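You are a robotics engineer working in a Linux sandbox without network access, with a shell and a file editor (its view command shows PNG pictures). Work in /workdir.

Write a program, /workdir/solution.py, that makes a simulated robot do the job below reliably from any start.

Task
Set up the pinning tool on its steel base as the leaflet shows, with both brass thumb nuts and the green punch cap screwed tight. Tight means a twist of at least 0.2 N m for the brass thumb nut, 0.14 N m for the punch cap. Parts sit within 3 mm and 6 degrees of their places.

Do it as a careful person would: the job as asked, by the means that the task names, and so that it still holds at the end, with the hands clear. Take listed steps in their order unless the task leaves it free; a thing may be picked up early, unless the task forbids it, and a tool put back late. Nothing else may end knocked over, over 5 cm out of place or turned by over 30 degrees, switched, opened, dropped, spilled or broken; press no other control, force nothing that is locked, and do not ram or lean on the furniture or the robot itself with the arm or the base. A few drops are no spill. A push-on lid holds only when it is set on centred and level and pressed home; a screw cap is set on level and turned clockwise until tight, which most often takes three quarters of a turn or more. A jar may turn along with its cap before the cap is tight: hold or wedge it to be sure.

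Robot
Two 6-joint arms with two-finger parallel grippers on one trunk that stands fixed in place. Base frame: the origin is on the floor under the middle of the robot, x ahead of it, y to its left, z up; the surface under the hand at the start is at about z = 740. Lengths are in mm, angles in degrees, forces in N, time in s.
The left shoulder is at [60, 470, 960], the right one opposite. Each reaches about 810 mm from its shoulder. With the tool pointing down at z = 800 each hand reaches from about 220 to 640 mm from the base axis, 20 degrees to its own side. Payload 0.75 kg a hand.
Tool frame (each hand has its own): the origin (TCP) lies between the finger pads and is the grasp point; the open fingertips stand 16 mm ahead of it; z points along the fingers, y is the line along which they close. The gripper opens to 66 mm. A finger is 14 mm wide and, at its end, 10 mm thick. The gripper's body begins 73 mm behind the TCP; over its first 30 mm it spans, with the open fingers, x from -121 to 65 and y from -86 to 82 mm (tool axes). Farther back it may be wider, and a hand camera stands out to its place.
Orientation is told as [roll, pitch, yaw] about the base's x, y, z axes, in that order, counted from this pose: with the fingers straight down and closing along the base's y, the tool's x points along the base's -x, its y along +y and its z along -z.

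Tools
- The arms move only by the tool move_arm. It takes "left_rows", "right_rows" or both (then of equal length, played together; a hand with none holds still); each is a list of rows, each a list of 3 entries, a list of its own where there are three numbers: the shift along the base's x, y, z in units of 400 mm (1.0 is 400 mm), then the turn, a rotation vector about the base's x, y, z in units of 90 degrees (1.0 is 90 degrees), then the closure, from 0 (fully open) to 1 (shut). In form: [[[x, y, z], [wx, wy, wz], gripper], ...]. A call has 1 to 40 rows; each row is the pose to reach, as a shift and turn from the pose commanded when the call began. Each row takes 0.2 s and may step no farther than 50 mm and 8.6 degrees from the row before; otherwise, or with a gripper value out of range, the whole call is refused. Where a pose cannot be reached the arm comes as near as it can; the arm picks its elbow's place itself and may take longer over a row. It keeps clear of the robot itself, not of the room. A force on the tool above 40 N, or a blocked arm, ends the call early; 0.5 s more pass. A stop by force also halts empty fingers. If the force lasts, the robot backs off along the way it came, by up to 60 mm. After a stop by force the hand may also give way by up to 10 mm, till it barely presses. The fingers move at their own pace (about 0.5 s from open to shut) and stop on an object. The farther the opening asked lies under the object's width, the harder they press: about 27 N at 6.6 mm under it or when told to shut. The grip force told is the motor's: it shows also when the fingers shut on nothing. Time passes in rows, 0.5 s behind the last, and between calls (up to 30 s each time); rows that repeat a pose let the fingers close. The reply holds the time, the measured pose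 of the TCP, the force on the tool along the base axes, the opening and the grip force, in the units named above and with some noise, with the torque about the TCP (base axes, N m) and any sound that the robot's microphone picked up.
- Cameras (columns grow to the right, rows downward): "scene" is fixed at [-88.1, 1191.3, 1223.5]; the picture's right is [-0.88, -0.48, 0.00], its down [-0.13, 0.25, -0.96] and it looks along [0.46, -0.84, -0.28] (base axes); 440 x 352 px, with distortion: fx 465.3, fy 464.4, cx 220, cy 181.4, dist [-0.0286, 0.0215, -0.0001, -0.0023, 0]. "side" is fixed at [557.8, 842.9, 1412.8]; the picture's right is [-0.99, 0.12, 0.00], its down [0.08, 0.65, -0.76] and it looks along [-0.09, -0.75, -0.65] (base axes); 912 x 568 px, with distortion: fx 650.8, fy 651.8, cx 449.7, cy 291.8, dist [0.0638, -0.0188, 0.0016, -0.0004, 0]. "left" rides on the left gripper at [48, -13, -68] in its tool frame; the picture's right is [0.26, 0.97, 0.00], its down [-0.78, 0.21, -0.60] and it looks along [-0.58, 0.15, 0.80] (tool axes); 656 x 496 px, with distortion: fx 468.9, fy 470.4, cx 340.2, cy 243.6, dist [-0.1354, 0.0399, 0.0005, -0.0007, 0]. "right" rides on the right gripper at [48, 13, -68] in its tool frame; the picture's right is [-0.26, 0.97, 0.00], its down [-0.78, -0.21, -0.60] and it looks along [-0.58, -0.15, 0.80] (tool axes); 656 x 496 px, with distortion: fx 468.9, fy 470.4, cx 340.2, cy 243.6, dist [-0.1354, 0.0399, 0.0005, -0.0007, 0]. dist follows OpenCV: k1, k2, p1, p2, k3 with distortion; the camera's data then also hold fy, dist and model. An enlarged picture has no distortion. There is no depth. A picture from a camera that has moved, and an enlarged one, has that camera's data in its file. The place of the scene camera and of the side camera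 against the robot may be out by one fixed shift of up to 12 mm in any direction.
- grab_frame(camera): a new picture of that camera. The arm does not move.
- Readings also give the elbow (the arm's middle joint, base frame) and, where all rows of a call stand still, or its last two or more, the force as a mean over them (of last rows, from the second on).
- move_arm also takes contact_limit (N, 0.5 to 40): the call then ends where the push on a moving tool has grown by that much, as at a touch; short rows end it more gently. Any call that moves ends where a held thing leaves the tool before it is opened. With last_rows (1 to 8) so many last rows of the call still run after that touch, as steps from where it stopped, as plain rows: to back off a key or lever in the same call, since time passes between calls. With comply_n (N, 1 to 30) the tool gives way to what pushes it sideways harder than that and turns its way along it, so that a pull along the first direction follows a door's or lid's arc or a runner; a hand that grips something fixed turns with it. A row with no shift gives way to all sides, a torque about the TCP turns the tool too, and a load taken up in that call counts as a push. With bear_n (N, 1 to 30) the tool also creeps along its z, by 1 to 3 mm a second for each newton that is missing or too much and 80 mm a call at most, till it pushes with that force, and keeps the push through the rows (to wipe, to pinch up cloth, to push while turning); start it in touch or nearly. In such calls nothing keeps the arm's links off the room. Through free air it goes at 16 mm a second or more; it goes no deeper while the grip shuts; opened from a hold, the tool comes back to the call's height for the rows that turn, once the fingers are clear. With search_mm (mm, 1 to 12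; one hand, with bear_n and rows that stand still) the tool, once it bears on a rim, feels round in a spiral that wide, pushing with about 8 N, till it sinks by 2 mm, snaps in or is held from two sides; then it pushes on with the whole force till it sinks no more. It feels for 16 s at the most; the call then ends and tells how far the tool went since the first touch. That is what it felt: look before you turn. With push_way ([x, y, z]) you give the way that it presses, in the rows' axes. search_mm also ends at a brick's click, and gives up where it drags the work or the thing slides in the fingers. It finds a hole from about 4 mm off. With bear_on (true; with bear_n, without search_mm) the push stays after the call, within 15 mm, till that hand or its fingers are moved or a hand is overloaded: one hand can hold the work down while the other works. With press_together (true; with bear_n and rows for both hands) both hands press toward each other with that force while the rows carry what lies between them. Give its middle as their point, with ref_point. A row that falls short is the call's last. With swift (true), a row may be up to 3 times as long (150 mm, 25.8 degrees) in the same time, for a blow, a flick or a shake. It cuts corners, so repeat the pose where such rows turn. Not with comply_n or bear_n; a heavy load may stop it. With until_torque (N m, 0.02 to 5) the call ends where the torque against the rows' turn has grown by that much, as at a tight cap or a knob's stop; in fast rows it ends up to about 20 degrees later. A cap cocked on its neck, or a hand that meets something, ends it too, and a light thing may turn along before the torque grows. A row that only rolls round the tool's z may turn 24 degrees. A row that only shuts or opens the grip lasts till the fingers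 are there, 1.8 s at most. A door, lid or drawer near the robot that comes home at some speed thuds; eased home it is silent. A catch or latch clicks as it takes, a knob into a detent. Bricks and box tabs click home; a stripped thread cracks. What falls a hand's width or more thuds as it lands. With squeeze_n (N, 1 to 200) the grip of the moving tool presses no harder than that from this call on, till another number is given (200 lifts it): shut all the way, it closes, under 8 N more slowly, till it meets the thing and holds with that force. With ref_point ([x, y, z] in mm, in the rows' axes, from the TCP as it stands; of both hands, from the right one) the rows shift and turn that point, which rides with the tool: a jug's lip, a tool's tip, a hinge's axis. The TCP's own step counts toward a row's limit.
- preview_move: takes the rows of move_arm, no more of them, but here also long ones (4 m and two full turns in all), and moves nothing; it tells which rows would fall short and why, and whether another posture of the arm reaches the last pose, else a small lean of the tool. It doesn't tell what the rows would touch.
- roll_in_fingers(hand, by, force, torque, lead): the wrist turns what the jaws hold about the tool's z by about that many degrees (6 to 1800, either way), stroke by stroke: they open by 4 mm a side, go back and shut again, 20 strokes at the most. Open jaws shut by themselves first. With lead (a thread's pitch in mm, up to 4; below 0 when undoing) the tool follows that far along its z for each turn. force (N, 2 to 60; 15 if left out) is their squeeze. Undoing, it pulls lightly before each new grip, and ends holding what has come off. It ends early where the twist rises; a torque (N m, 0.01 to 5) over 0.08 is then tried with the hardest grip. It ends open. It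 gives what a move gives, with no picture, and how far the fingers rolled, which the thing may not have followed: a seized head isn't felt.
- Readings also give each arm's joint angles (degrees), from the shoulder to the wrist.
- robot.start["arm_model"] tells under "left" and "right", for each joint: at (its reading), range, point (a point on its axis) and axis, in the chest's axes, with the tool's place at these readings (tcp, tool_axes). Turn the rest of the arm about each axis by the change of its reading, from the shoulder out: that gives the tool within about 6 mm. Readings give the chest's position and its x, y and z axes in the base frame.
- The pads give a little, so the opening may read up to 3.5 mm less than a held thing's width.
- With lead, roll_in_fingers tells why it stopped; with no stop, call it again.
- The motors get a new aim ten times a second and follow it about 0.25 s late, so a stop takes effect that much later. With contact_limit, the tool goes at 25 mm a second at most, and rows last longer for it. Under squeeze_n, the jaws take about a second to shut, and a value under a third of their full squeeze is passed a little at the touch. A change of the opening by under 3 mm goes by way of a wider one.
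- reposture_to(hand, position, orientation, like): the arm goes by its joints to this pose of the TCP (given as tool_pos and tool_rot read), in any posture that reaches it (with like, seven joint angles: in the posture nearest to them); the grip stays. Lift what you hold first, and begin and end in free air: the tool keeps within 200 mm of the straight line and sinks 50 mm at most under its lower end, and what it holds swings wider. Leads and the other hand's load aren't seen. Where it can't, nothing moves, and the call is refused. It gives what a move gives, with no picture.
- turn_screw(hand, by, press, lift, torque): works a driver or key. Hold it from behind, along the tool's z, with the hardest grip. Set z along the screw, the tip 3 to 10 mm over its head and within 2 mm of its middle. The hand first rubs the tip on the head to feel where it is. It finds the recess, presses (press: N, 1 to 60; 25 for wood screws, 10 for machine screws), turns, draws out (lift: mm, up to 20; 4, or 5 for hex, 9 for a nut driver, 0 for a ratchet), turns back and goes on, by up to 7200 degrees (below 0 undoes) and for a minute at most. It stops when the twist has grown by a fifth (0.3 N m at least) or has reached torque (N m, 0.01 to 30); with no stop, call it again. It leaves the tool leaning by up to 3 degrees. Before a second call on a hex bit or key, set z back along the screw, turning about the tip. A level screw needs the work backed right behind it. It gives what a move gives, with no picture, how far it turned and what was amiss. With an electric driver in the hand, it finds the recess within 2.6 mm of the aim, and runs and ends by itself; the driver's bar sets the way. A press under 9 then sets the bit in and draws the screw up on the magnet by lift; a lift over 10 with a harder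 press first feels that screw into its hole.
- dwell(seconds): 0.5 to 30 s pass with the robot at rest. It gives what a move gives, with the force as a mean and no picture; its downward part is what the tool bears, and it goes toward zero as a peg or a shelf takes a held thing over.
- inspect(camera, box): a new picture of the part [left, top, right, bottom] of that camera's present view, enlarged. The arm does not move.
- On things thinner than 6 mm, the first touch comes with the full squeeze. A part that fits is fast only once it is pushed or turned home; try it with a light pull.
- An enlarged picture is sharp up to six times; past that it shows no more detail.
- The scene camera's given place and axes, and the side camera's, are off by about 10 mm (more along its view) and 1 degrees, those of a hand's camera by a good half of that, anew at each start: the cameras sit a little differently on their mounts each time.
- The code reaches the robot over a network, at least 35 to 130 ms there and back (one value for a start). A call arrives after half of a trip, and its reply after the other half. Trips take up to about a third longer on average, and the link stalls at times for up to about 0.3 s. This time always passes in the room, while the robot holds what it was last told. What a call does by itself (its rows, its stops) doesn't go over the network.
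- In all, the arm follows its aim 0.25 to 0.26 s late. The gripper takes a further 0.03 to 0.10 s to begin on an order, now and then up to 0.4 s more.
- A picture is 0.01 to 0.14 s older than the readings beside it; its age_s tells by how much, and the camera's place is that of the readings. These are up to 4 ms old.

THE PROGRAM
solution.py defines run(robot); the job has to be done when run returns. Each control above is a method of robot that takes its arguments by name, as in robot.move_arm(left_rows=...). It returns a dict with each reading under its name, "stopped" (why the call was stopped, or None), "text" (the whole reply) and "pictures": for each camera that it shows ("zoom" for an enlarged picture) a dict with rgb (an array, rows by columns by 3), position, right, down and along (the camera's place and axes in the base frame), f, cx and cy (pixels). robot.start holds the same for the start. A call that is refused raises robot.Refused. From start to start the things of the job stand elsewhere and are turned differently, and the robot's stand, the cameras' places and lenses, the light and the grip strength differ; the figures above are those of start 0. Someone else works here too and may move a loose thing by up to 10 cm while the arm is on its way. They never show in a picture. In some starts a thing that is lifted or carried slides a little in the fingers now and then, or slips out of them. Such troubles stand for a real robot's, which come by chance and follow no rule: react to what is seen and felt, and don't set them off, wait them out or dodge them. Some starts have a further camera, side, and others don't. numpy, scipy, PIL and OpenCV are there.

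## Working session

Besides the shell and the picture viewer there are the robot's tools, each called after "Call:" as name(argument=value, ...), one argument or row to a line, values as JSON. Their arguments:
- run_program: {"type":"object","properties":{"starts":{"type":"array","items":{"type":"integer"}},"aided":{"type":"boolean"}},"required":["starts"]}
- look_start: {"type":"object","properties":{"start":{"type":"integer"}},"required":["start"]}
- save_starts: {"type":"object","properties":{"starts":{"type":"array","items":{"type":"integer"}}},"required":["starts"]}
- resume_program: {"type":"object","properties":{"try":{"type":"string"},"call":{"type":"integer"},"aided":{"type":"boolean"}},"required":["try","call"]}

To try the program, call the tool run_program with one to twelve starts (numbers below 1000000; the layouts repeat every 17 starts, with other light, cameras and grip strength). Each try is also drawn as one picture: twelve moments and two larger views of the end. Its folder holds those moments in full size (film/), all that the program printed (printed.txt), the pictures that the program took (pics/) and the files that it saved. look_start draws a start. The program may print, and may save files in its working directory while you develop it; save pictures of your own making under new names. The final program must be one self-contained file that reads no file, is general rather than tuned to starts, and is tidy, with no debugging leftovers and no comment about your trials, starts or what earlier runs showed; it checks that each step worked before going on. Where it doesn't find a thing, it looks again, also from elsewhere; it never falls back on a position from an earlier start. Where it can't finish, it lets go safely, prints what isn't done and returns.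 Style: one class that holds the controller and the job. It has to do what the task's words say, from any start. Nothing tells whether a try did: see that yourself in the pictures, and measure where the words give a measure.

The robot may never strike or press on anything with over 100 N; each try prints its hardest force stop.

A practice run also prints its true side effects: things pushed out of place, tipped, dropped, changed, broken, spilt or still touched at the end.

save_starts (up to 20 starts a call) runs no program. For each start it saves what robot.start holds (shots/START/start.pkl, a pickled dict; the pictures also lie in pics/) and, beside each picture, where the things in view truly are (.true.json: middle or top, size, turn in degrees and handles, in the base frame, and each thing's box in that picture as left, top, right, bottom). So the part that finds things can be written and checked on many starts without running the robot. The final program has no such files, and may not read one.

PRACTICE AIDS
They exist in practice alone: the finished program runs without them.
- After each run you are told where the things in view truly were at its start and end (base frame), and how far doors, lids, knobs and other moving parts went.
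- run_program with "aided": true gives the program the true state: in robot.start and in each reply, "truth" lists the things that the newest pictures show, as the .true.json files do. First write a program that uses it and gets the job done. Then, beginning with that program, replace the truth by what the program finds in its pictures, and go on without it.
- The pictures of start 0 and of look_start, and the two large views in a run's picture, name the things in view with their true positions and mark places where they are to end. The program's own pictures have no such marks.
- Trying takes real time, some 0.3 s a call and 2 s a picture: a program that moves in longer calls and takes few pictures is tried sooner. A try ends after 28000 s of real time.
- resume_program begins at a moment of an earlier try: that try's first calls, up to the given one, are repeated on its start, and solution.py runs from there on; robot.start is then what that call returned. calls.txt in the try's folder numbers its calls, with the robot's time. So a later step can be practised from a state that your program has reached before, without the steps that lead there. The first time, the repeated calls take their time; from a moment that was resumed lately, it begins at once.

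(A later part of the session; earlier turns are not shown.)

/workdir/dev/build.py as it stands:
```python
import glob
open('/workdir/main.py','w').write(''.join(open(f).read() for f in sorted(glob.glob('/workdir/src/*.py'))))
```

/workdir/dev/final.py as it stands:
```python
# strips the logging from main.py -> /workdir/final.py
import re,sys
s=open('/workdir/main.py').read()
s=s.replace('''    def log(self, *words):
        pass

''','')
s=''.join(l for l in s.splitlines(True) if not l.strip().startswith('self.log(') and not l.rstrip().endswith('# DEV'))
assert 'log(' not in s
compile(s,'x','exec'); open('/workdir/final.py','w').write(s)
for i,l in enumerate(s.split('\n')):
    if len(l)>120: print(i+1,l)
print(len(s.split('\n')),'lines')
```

View /workdir/dev/ends_033.png

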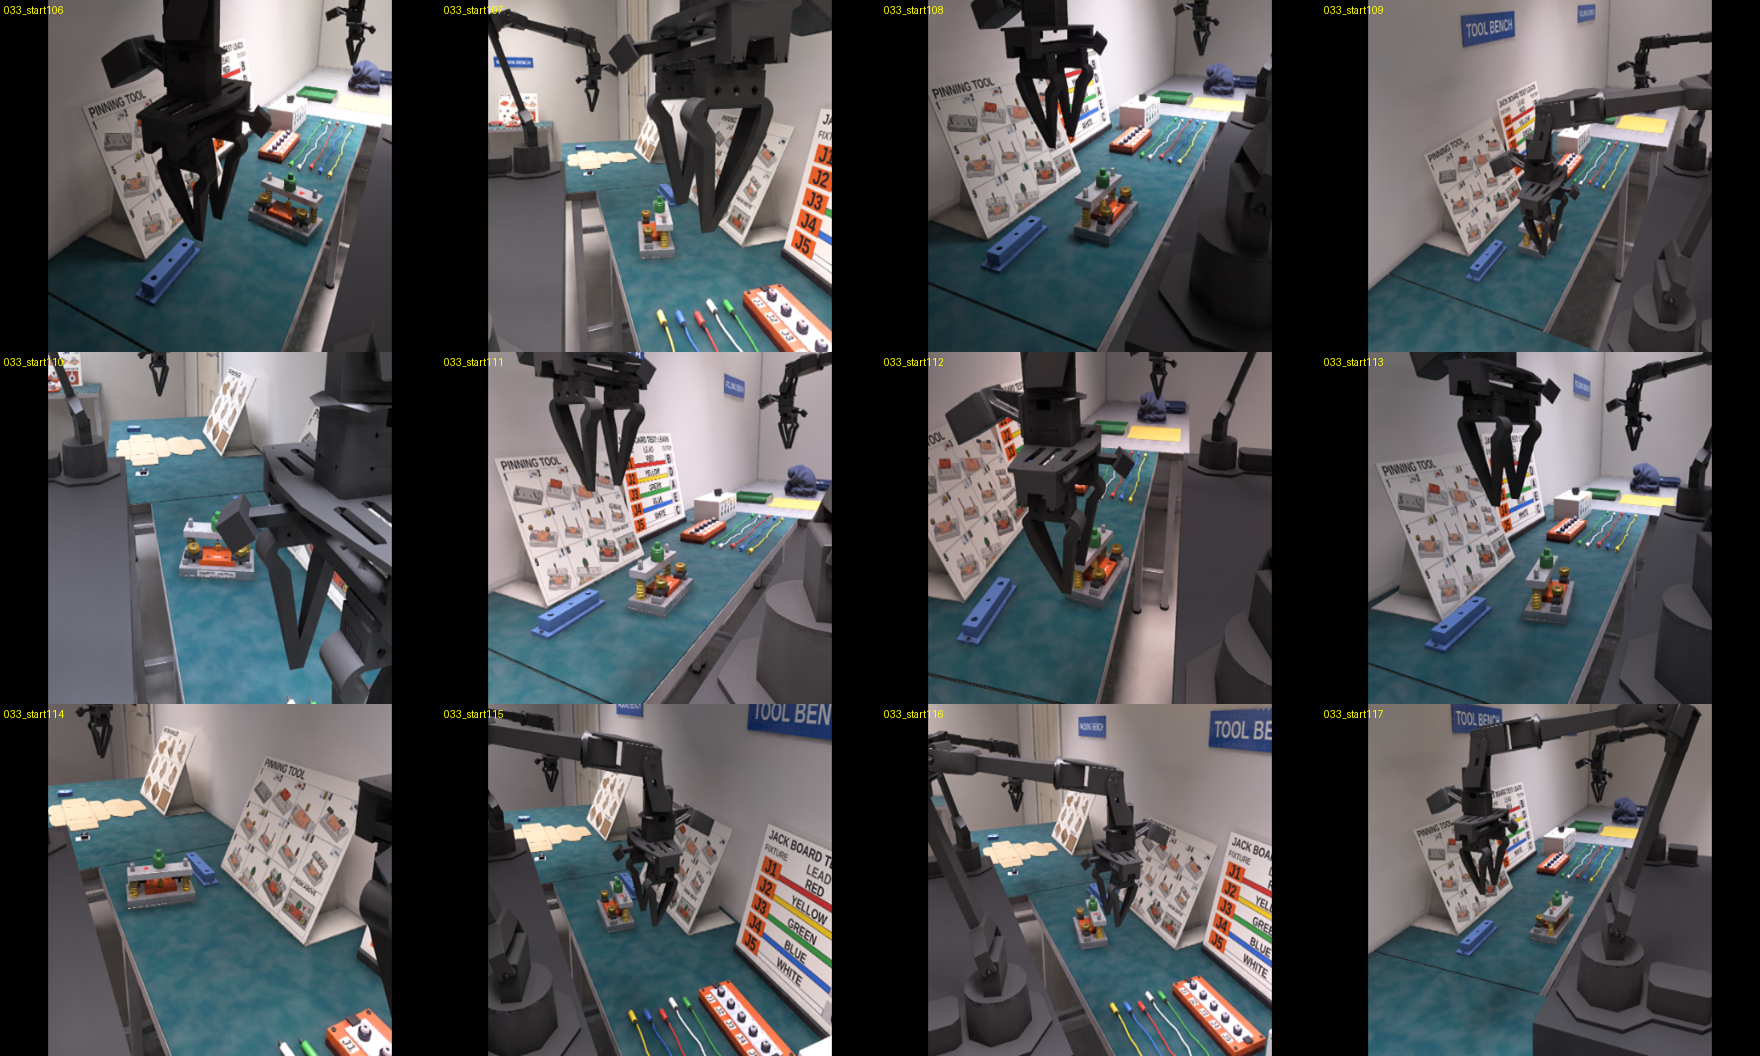

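```bash
cd /workdir; sed -n 1,420p solution.py
```

```text
"""Sets up the pinning tool on its base, guided by the two hand cameras.

Known shapes are fitted to the edges in the pictures. One Kalman filter holds the pose of
every thing together with the errors of the joints and of the camera mounts. Each part is
picked up, measured in the fingers, brought over its place, felt in and checked.
Lengths are in mm; angles are in radians unless a name or a comment says degrees.
"""
from contextlib import contextmanager, suppress
from itertools import product
from types import SimpleNamespace as Record

import cv2
import numpy as np

DEG = np.pi / 180
HANDS = ("left", "right")
X, Y, Z = np.eye(3)


def varied(record, **changes):
    return Record(**{**vars(record), **changes})


# ---------------------------------------------------------------- rigid motions


def rot(vector):
    return cv2.Rodrigues(np.array(vector, float))[0]


def unrot(matrix):
    return cv2.Rodrigues(np.ascontiguousarray(matrix))[0].ravel()


def pose(position=(0, 0, 0), turn=(0, 0, 0)):
    T = np.eye(4)
    T[:3, :3], T[:3, 3] = rot(turn), position
    return T


def spin(axis, degrees):
    return pose(turn=axis * degrees * DEG)


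def twist(six):
    return pose(six[:3], six[3:])


def untwist(T):
    return np.r_[T[:3, 3], unrot(T[:3, :3])]


def inv(T):
    return np.linalg.inv(T)


def apply(T, points):
    return points @ np.swapaxes(T[..., :3, :3], -1, -2) + T[..., None, :3, 3]


def adjoint(T):
    R = T[:3, :3]
    return np.block([[R, np.cross(T[:3, 3], R.T).T], [np.zeros((3, 3)), R]])


def spread(shift, rise, tilt, turn):
    """Covariance of a pose: sideways, along z, tilt and turn about z (degrees)."""
    return np.diag(np.square([shift, shift, rise, tilt * DEG, tilt * DEG, turn * DEG]))


def own_axes(T):
    """Turns a twist told along the world's axes into one along the pose's own."""
    return np.kron(np.eye(2), T[:3, :3].T)


def middle_of(form, T):
    return apply(T, form.middle[None])[0]


def raised(T, height):
    return pose(height * Z) @ T


def norm(vectors):
    return np.sqrt(np.einsum("...i,...i", vectors, vectors))


# ---------------------------------------------------------------- the arms

SHOULDER = {"left": np.array([60.0, 470.0, 960.0]), "right": np.array([60.0, -470.0, 960.0])}
UPPER_ARM, FOREARM, WRIST = np.array([59.55, 0, 300]), 300.0, 199.74
JOINT_AXES = (Z, Y, Y, Z, Y, Z)
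JOINT_LOW = np.radians([-110, -60, 29, -100, 12, -170])
JOINT_HIGH = np.radians([110, 68.5, 165, 100, 121, 170])
JOINT_STOP = np.radians([174, 69.9, 177, 174, 125.5, 174.5])
SLACK = np.radians([0.28, 0.65, 0.45, 0.06, 0.06, 0.3])
SAG = np.array([0, 10, 5.3, 0, 1, 0])
STIFFNESS = np.array([250, 250, 227, 57, 57, 57]) * 1000.0
WANDER = 0.08 * DEG
OPEN = 66.0
DOWN = np.diag([-1.0, 1, -1, 1])


def chain(hand, q):
    """The tool's pose, and a point on and the direction of each joint's axis."""
    T, points, axes = pose(SHOULDER[hand]), [], []
    for angle, axis, link in zip(q, JOINT_AXES, (0 * Z, 0 * Z, UPPER_ARM, FOREARM * Z, 0 * Z, 0 * Z)):
        T = T @ pose(link, axis * angle)
        points.append(T[:3, 3])
        axes.append(T[:3, :3] @ axis)
    return T @ pose(WRIST * Z), np.array(points), np.array(axes)


def forward(hand, q):
    return chain(hand, q)[0]


def inverse(hand, T):
    """Joint angles for one tool pose or a stack of them; out of reach gives a straight arm."""
    R = T[..., :3, :3]
    wrist = T[..., :3, 3] - WRIST * R[..., 2] - SHOULDER[hand]
    upper, kink = norm(UPPER_ARM), np.arctan2(UPPER_ARM[0], UPPER_ARM[2])
    waist = np.arctan2(wrist[..., 1], wrist[..., 0])
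    bend = np.arccos(np.clip((norm(wrist) ** 2 - upper**2 - FOREARM**2) / (2 * upper * FOREARM), -1, 1))
    lean = np.arctan2(norm(wrist[..., :2]), wrist[..., 2])
    lean = lean - np.arctan2(FOREARM * np.sin(bend), upper + FOREARM * np.cos(bend))
    cw, sw, cp, sp = np.cos(waist), np.sin(waist), np.cos(lean + bend), np.sin(lean + bend)
    axes = np.array([[cw * cp, sw * cp, -sp], [-sw, cw, 0 * cw], [cw * sp, sw * sp, cp]])
    M = np.moveaxis(axes, (0, 1), (-2, -1)) @ R
    return np.stack([waist, lean - kink, bend + kink, np.arctan2(M[..., 1, 2], M[..., 0, 2]),
                     np.arccos(np.clip(M[..., 2, 2], -1, 1)), np.arctan2(M[..., 2, 1], -M[..., 2, 0])], -1)


def within_limits(q, beyond=0):
    return ((q > JOINT_LOW - beyond) & (q < JOINT_HIGH + beyond)).all(-1)


def hand_balls(hand, opening):
    """The hand as balls (x, y, z, radius) in the tool's frame; the first twelve are the fingertips."""
    finger = ((10, 2.5, 5, 5), (4, 4, 5, 5), (-3, 6, 6, 6), (-13, 8, 10, 8), (-25, 11, 13, 10), (-40, 13, 17, 14),
              (-60, 13, 17, 16))
    return np.array([(a * x, b * (opening / 2 + y), z, r) for z, x, y, r in finger for a in (-1, 1) for b in (-1, 1)]
                    + [(x, y, -89, 18) for x in (-24, 17) for y in range(-70, 71, 28)]
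                    + [(51, -13 if hand == "left" else 13, -85, 19), (-60, 0, -118, 30), (-95, 0, -118, 30)]
                    + [(0, 0, z, 40) for z in (-130, -165, -200)], float)


def pointing_down(position, yaw, lean=0):
    """Tool pose with the camera on the side opposite to the direction yaw (degrees)."""
    return pose(position) @ spin(Z, yaw) @ spin(Y, -lean) @ DOWN


# ---------------------------------------------------------------- shapes


def shape(boxes=(), turned=(), holes=(), lines=(), step=1.5):
    """Edges and solids of a thing.

    boxes: (x, y, length, width, bottom, top); turned: (x, y, [(radius, z), ...]) from the
    bottom up; holes: (x, y, radius, z, 1 on top or -1 below); lines: polylines facing up.
    An edge point is (place, its stretch of the edge, the normals of its two faces).
    """
    edges, flanks, solids = [], [], []

    def line(a, b, first, second):
        count = max(2, round(norm(b - a) / step))
        edges.extend([*(a + (b - a) * (i + 0.5) / count), *((b - a) / count), *first, *second] for i in range(count))

    def circle(x, y, radius, z, first, second):
        count = max(16, round(2 * np.pi * radius / step))
        for angle in np.arange(count) * 2 * np.pi / count:
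            out = np.array([np.cos(angle), np.sin(angle), 0])
            edges.append([*([x, y, z] + radius * out), *(np.cross(Z, out) * 2 * np.pi * radius / count),
                          *(first[0] * out + first[1] * Z), *(second[0] * out + second[1] * Z)])

    for x, y, length, width, bottom, top in boxes:
        middle, half = np.array([x, y, (bottom + top) / 2]), np.array([length, width, top - bottom]) / 2
        solids.append([0, *middle, *half])
        for along, u, v in ((X, Y, Z), (Y, Z, X), (Z, X, Y)):
            for a, b in ((u, v), (u, -v), (-u, v), (-u, -v)):
                line(middle + half * (a + b - along), middle + half * (a + b + along), a, b)
    for x, y, profile in turned:
        points = np.array([(0, profile[0][1]), *profile, (0, profile[-1][1])], float)
        runs = np.diff(points, axis=0)
        normals = np.c_[runs[:, 1], -runs[:, 0]] / norm(runs)[:, None]
        for i in range(1, len(runs)):
            circle(x, y, *points[i], normals[i - 1], normals[i])
            if runs[i, 1] > 0:
                radius, count = min(points[i:i + 2, 0]), max(1, round(runs[i, 1] / step))
                solids.append([1, x, y, points[i:i + 2, 1].mean(), radius, radius, runs[i, 1] / 2])
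                flanks.extend([x, y, *(points[i] + runs[i] * (k + 0.5) / count), *(runs[i] / count)]
                              for k in range(count))
    for x, y, radius, z, up in holes:
        circle(x, y, radius, z, (0, up), (0, up))
    for polyline in lines:
        for a, b in zip(polyline, polyline[1:]):
            line(np.array(a, float), np.array(b, float), Z, Z)
    edges, solids = np.array(edges), np.array(solids)
    low, high = edges[:, :3].min(0), edges[:, :3].max(0)
    return Record(edges=edges, flanks=np.reshape(flanks, (-1, 6)), solids=solids, round=not boxes,
                  middle=(low + high) / 2, size=high - low, radius=norm(edges[:, :3] - (low + high) / 2).max())


def both_sides(x, *rest):
    return [(-x, *rest), (x, *rest)]


def through(holes, thickness):
    return [(*hole, z, up) for hole in holes for z, up in ((0, -1), (thickness, 1))]


SHAPES = {
    "base": shape([(0, 0, 176, 92, 0, 20), *both_sides(75, -22, 14, 24, 20, 32)],
                  both_sides(56, -22, [(3.9, 20), (3.9, 54.3), (2.9, 56)])
                  + both_sides(22, -18, [(4, 20), (4, 27.7), (2.2, 29.7)]),
                  both_sides(68, 22, 7.2, 20, 1), step=3),
    "rack": shape([(0, 0, 180, 48, 0, 6), (0, 0, 156, 32, 6, 26)], holes=[(0, 0, 4.5, 26, 1)], step=3),
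    "leaflet": shape([(0, 163, 420, 326, -110, 0)], step=50),
    "nest": shape([(0, 0, 84, 58, 0, 12)], holes=through([*both_sides(22, -15, 5.2), (0, 17, 9.2)], 12), step=2),
    "bush": shape(turned=[(0, 0, [(7, 0), (8, 1), (8, 23), (7, 24)])], holes=through([(0, 0, 2.85)], 24)),
    "clamp": shape([(0, 0, 44, 20, 0, 9)], holes=through([(0, 0, 5.4)], 9)),
    "nut": shape(turned=[(0, 0, [(8, 0), (8, 5.5), (13.7, 5.5), (13.7, 13.6), (12.9, 15)])],
                 holes=through([(0, 0, 4.4)], 15)),
    "pillar": shape(turned=[(0, 0, [(4.9, 0), (6, 1.6), (6, 83.4), (4.9, 85)])]),
    "spring": shape(turned=[(0, 0, [(10.9, 0), (10.9, 40)])], holes=through([(0, 0, 6.75)], 40)),
    "bar": shape([(0, 0, 164, 44, 0, 14)], [(0, -8, [(11, 14), (11, 23), (10, 24)])],
                 through(both_sides(68, 0, 7), 14) + [(0, -8, 5.3, 24, 1)],
                 [[(23, 0.7, 14), (42.7, 0.7, 14), (34, -17.4, 14), (23, 0.7, 14)]], step=2.5),
    "punch": shape(turned=[(0, 0, [(1.8, 0), (1.8, 4.9), (3.95, 7.8), (3.95, 34), (7.4, 34), (7.4, 44)])]),
    "cap": shape(turned=[(0, 0, [(15.55, 0), (15.3, 21.8), (13.85, 23.4), (7, 23.4), (7, 33.9), (5.9, 35)])]),
}
# The robot's deck and the feet of its arms, with the room that it keeps round them.
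BODY = Record(pose=np.eye(4), holder=None, form=shape(
    [(35, 0, 306, 1300, 700, 848)], [(60, y, [(116, 848), (116, 913)]) for y in (-470, 470)], step=200))


def finger_corners(width, side):
    """The four corners at a finger's tip and the four 38 mm behind them, in the tool's frame."""
    sections = ((16.1, 8.3, -1.85, -0.07, 1.52), (-22, 15.2, -16.3, 4.08, 19.53))
    return np.array([[(x, side * (width / 2 + y), z)
                      for x, y in ((front, inner), (front, outer), (back, outer), (back, inner))]
                     for z, front, back, inner, outer in sections])


def finger_outline(width, hand):
    """The fingers' outline as their own camera sees it, in the form of a shape."""
    rows = []
    for side in (-1, 1):
        tip, root = finger_corners(width, side)
        lines = [(tip[1], root[1], 20), (tip[0], tip[1], 2)]
        if width > 45 or (side > 0) == (hand == "left"):
            lines += [(tip[3], root[3], 20), (tip[0], tip[3], 6)]
        rows += [[*(a + (b - a) * (i + 0.5) / count), *((b - a) / count), *X, *X]
                 for a, b, count in lines for i in range(count)]
    return Record(edges=np.array(rows), flanks=np.zeros((0, 6)), solids=np.zeros((0, 7)), middle=0 * Z)


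def behind_fingers(width, eye, points, margin=0.8):
    """Which of the points (tool frame) the fingers hide from the eye."""
    covered = np.zeros(len(points), bool)
    for side in (-1, 1):
        root = np.array([[(x, side * (width / 2 + y), z) for x, y in ((r, inner), (r, 60), (-r, 60), (-r, inner))]
                         for z, r, inner in ((-22, 16, 4.2), (-50, 24, 7))])
        for tip, base in (finger_corners(width, side), root):
            normals = np.vstack([np.cross(base - tip, np.roll(base, 1, 0) - base), Z, Z])
            anchors = np.vstack([tip, tip[0], base[0]])
            outward = np.sign(((anchors - (tip + base).mean(0) / 2) * normals).sum(1))
            normals *= (outward / norm(normals))[:, None]
            gap, rate = ((anchors - eye) * normals).sum(1) + margin, (points - eye) @ normals.T + 1e-9
            enter = np.where(rate < 0, gap / rate, 0).max(1)
            covered |= enter < np.minimum(np.where(rate > 0, gap / rate, 1).min(1), 1)
    return covered


def hidden(solids, eye, points, margin=-0.25):
    """Which of the points the boxes and upright cylinders hide from the eye."""
    ray = (points - eye)[:, None] + 1e-9
    start, half, is_round = eye - solids[:, 1:4], solids[:, 4:] + margin, solids[:, 0] > 0
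    a, b = (-half - start) / ray, (half - start) / ray
    near, far = np.minimum(a, b), np.maximum(a, b)
    square, cross = (ray[..., :2] ** 2).sum(-1), (ray[..., :2] * start[:, :2]).sum(-1)
    root = np.sqrt(np.maximum(cross**2 - square * ((start[:, :2] ** 2).sum(1) - half[:, 0] ** 2), 0))
    enter = np.maximum(near[..., 2], np.where(is_round, (-cross - root) / square, near[..., :2].max(-1)))
    leave = np.minimum(far[..., 2], np.where(is_round, (root - cross) / square, far[..., :2].min(-1)))
    return ((enter < leave) & (leave > 0) & (enter < 1)).any(1)


def distance(solids, points):
    """Signed distance from each point to the nearest of the solids."""
    nearest = np.inf
    for is_round, *middle, length, width, height in solids:
        x, y, z = np.moveaxis(np.abs(points - middle), -1, 0)
        beyond = np.array([np.hypot(x, y) - length, z - height] if is_round else [x - length, y - width, z - height])
        outside = np.sqrt(np.square(np.maximum(beyond, 0)).sum(0))
        nearest = np.minimum(nearest, outside + np.minimum(beyond.max(0), 0))
    return nearest


def part_balls(form):
    """A part as balls (x, y, z, radius): its edges, thinned out."""
    points = np.vstack([form.edges[:, :3], form.flanks[:, [0, 1, 3]]])
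    points = points[np.unique(np.round(points / 12), axis=0, return_index=True)[1]]
    return np.c_[points, np.full(len(points), 3.0)]


def outline(form, eye):
    """Points of the edges and of the silhouette seen from the eye, and their stretches; blunt edges count less."""
    edges = form.edges
    sight = (eye - edges[:, :3]) / norm(eye - edges[:, :3])[:, None]
    faces = np.array([(sight * edges[:, 6:9]).sum(1), (sight * edges[:, 9:]).sum(1)]) > 0.03
    faint = faces.all(0) & (np.abs((edges[:, 6:9] * edges[:, 9:]).sum(1) - 0.74) < 0.24)
    edges = np.c_[edges[:, :3], edges[:, 3:6] * np.where(faint, 0.3, 1)[:, None]][faces.any(0)]
    x, y, radius, z, widen, rise = form.flanks.T
    cosine = (radius + widen / rise * (eye[2] - z)) / (np.hypot(eye[0] - x, eye[1] - y) + 1e-9)
    for side in (-1, 1):
        angle = np.arctan2(eye[1] - y, eye[0] - x) + side * np.arccos(np.clip(cosine, -1, 1))
        c, s = np.cos(angle), np.sin(angle)
        flank = np.c_[x + radius * c, y + radius * s, z, widen * c, widen * s, rise]
        edges = np.vstack([edges, flank[np.abs(cosine) < 0.95]])
    edges = edges[~hidden(form.solids, eye, edges[:, :3])]
    return edges[:, :3], edges[:, 3:]


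# ---------------------------------------------------------------- pictures

GOOD_FIT = 0.5


def camera_pose(picture):
    left, _, right = np.linalg.svd(np.array([picture["right"], picture["down"], picture["along"]], float).T)
    T = pose(picture["position"])
    T[:3, :3] = left @ right
    return T


def edge_field(rgb):
    """The colour structure tensor, scaled by the local brightness; differences of hue count double."""
    image = cv2.GaussianBlur(cv2.transform(rgb.astype(np.float32), 2 * np.eye(3) - 1 / 3), (0, 0), 0.8)
    gx, gy = cv2.Scharr(image, -1, 1, 0) / 32, cv2.Scharr(image, -1, 0, 1) / 32
    total = np.ones((1, 3), np.float32)
    scale = (cv2.GaussianBlur(cv2.transform(image, total / 3), (0, 0), 8) + 40) ** -2
    return cv2.merge([cv2.transform(product, total) * scale for product in (gx * gx, gx * gy, gy * gy)])


def project(view, points):
    plane = points[..., :2] / np.maximum(points[..., 2:], 1.0)
    a, b = plane[..., 0], plane[..., 1]
    k1, k2, p1, p2 = view.dist[:4]
    r2 = np.minimum(a * a + b * b, 2.0)
    gain = 1 + k1 * r2 + k2 * r2 * r2
    bent = [a * gain + 2 * p1 * a * b + p2 * (r2 + 2 * a * a), b * gain + p1 * (r2 + 2 * b * b) + 2 * p2 * a * b]
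    return np.stack(bent, -1) * view.focal + view.centre


def rays(view, pixels):
    points = np.c_[(pixels - view.centre) / view.focal, np.ones(len(pixels))]
    for _ in range(6):
        points[:, :2] += (pixels - project(view, points)) / view.focal
    return points


def in_picture(view, pixels, border=3):
    return ((pixels > border) & (pixels < view.size - 1 - border)).all(-1)


def edge_strength(view, pixels, normals, interpolation=cv2.INTER_CUBIC):
    """Contrast across the given normals at pixels of the form (edge point, sample, 2)."""
    field = cv2.remap(view.field, pixels.astype(np.float32), None, interpolation)
    a, b = normals[..., :1], normals[..., 1:]
    across = field[..., 0] * a * a + 2 * field[..., 1] * a * b + field[..., 2] * b * b
    return np.sqrt(np.maximum(3 * across - 2 * (field[..., 0] + field[..., 2]), 0))


def nearby_edges(view, pixels, normals, reach):
    """Offsets and qualities of the four strongest edges along each normal."""
    steps = np.arange(-reach - 1, reach + 1.01, 0.5)
    strength = edge_strength(view, pixels[:, None] + steps[:, None] * normals[:, None], normals)
    before, middle, after = strength[:, :-2], strength[:, 1:-1], strength[:, 2:]
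    peaks = np.where((middle > before) & (middle >= after), middle, 0)
    best = np.argsort(-peaks, 1)[:, :4]
    before, peaks, after = (np.take_along_axis(array, best, 1) for array in (before, peaks, after))
    fine = 0.25 * (before - after) / np.minimum(before - 2 * peaks + after, -1e-9) * (peaks > 0)
    return steps[1:-1][best] + fine, np.clip((peaks - 0.012) / 0.05, 0, 1)


def on_rim(mask, pixels, normals, offsets, quality):
    """The qualities again, but where one of the edges is the rim of the mask, the others count less."""
    sides = [cv2.remap(mask, np.float32(pixels[:, None] + (offsets + step)[..., None] * normals[:, None]), None,
                       cv2.INTER_LINEAR) for step in (-2.5, 2.5)]
    rim = np.abs(sides[0] - sides[1]) * quality
    return quality * (1 - 0.9 * (rim.max(1, keepdims=True) - rim))


def trace(view, form, C, covered):
    """The outline of a shape at the camera-frame pose C, as far as the picture can show it."""
    points, stretches = outline(form, inv(C)[:3, 3])
    seen = apply(C, points)
    pixels = project(view, seen)
    tangents = project(view, apply(C, points + stretches)) - pixels
    lengths = norm(tangents) + 1e-9
    keep = in_picture(view, pixels) & (seen[:, 2] > 20)
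    keep[keep] = ~covered(seen[keep])
    normals = np.c_[tangents[:, 1], -tangents[:, 0]] / lengths[:, None]
    return Record(points=points[keep], pixels=pixels[keep], normals=normals[keep], lengths=lengths[keep],
                  share=keep.sum() / max(len(keep), 1))


def pixel_rates(view, C, line):
    """How far each outline point moves along its normal for a twist of the shape."""
    seen = apply(C, line.points)
    rates = np.stack([((project(view, seen + 0.05 * axis) - line.pixels) * line.normals).sum(1) / 0.05
                      for axis in C[:3, :3].T], 1)
    return np.c_[rates, np.cross(line.points, rates)]


def coarse_offsets(view, line, rates, covariance, window):
    """Searches shifts and the two next likeliest deformations for the best lie of an outline."""
    values, vectors = np.linalg.eigh(covariance)
    modes = rates @ vectors * np.sqrt(np.maximum(values, 0))
    modes -= line.normals @ np.linalg.lstsq(line.normals, modes, rcond=None)[0]
```

```bash
cd /workdir; cat dev/fresh.py | head -40; cat dev/sum.sh; cat dev/lg.sh; python3 dev/build.py; python3 dev/final.py; cmp final.py dev/final_v2.py && echo in-sync; cp dev/fresh.py solution.py
```

```text
import sys; sys.path.insert(0,'/workdir/dev')
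from harness import *
def run(robot):
    job=Dev(Rec(robot)); guarded(job,job.run)
#!/bin/bash
# sum.sh RUN : troubles and searches
for d in /workdir/runs/$1_start*; do echo "== $(basename $d) $(grep CHECKPOINT $d/log.txt | tail -1 | cut -d' ' -f1,3-)"; grep "TROUBLE\|GAVEUP\|SHOVE\|unsure\|Traceback\|TEXT\|SEARCH.*None${2:+\|$2}" $d/log.txt | grep -v "fake drop\|stopped in row\|the twist\|torque" | sed -e 's/np.float64//g; s/[()]//g; s/\.0,/,/g; s/  */ /g; s/array//g' | cut -c1-${W:-140} | head -${N:-16}; done
#!/bin/bash
# lg.sh run [from] [to] [exclude regex]
grep -v "travel${4:+\|$4}" /workdir/runs/$1/log.txt | awk -v a=${2:-0} -v b=${3:-99999} '$1>=a && $1<=b' | sed -e "s/\.0\([],]\)/\1/g" -e 's/  */ /g' -e "s/[(']//g" -e "s/)//g" | cut -c1-${W:-220}
2036 lines
in-sync
```

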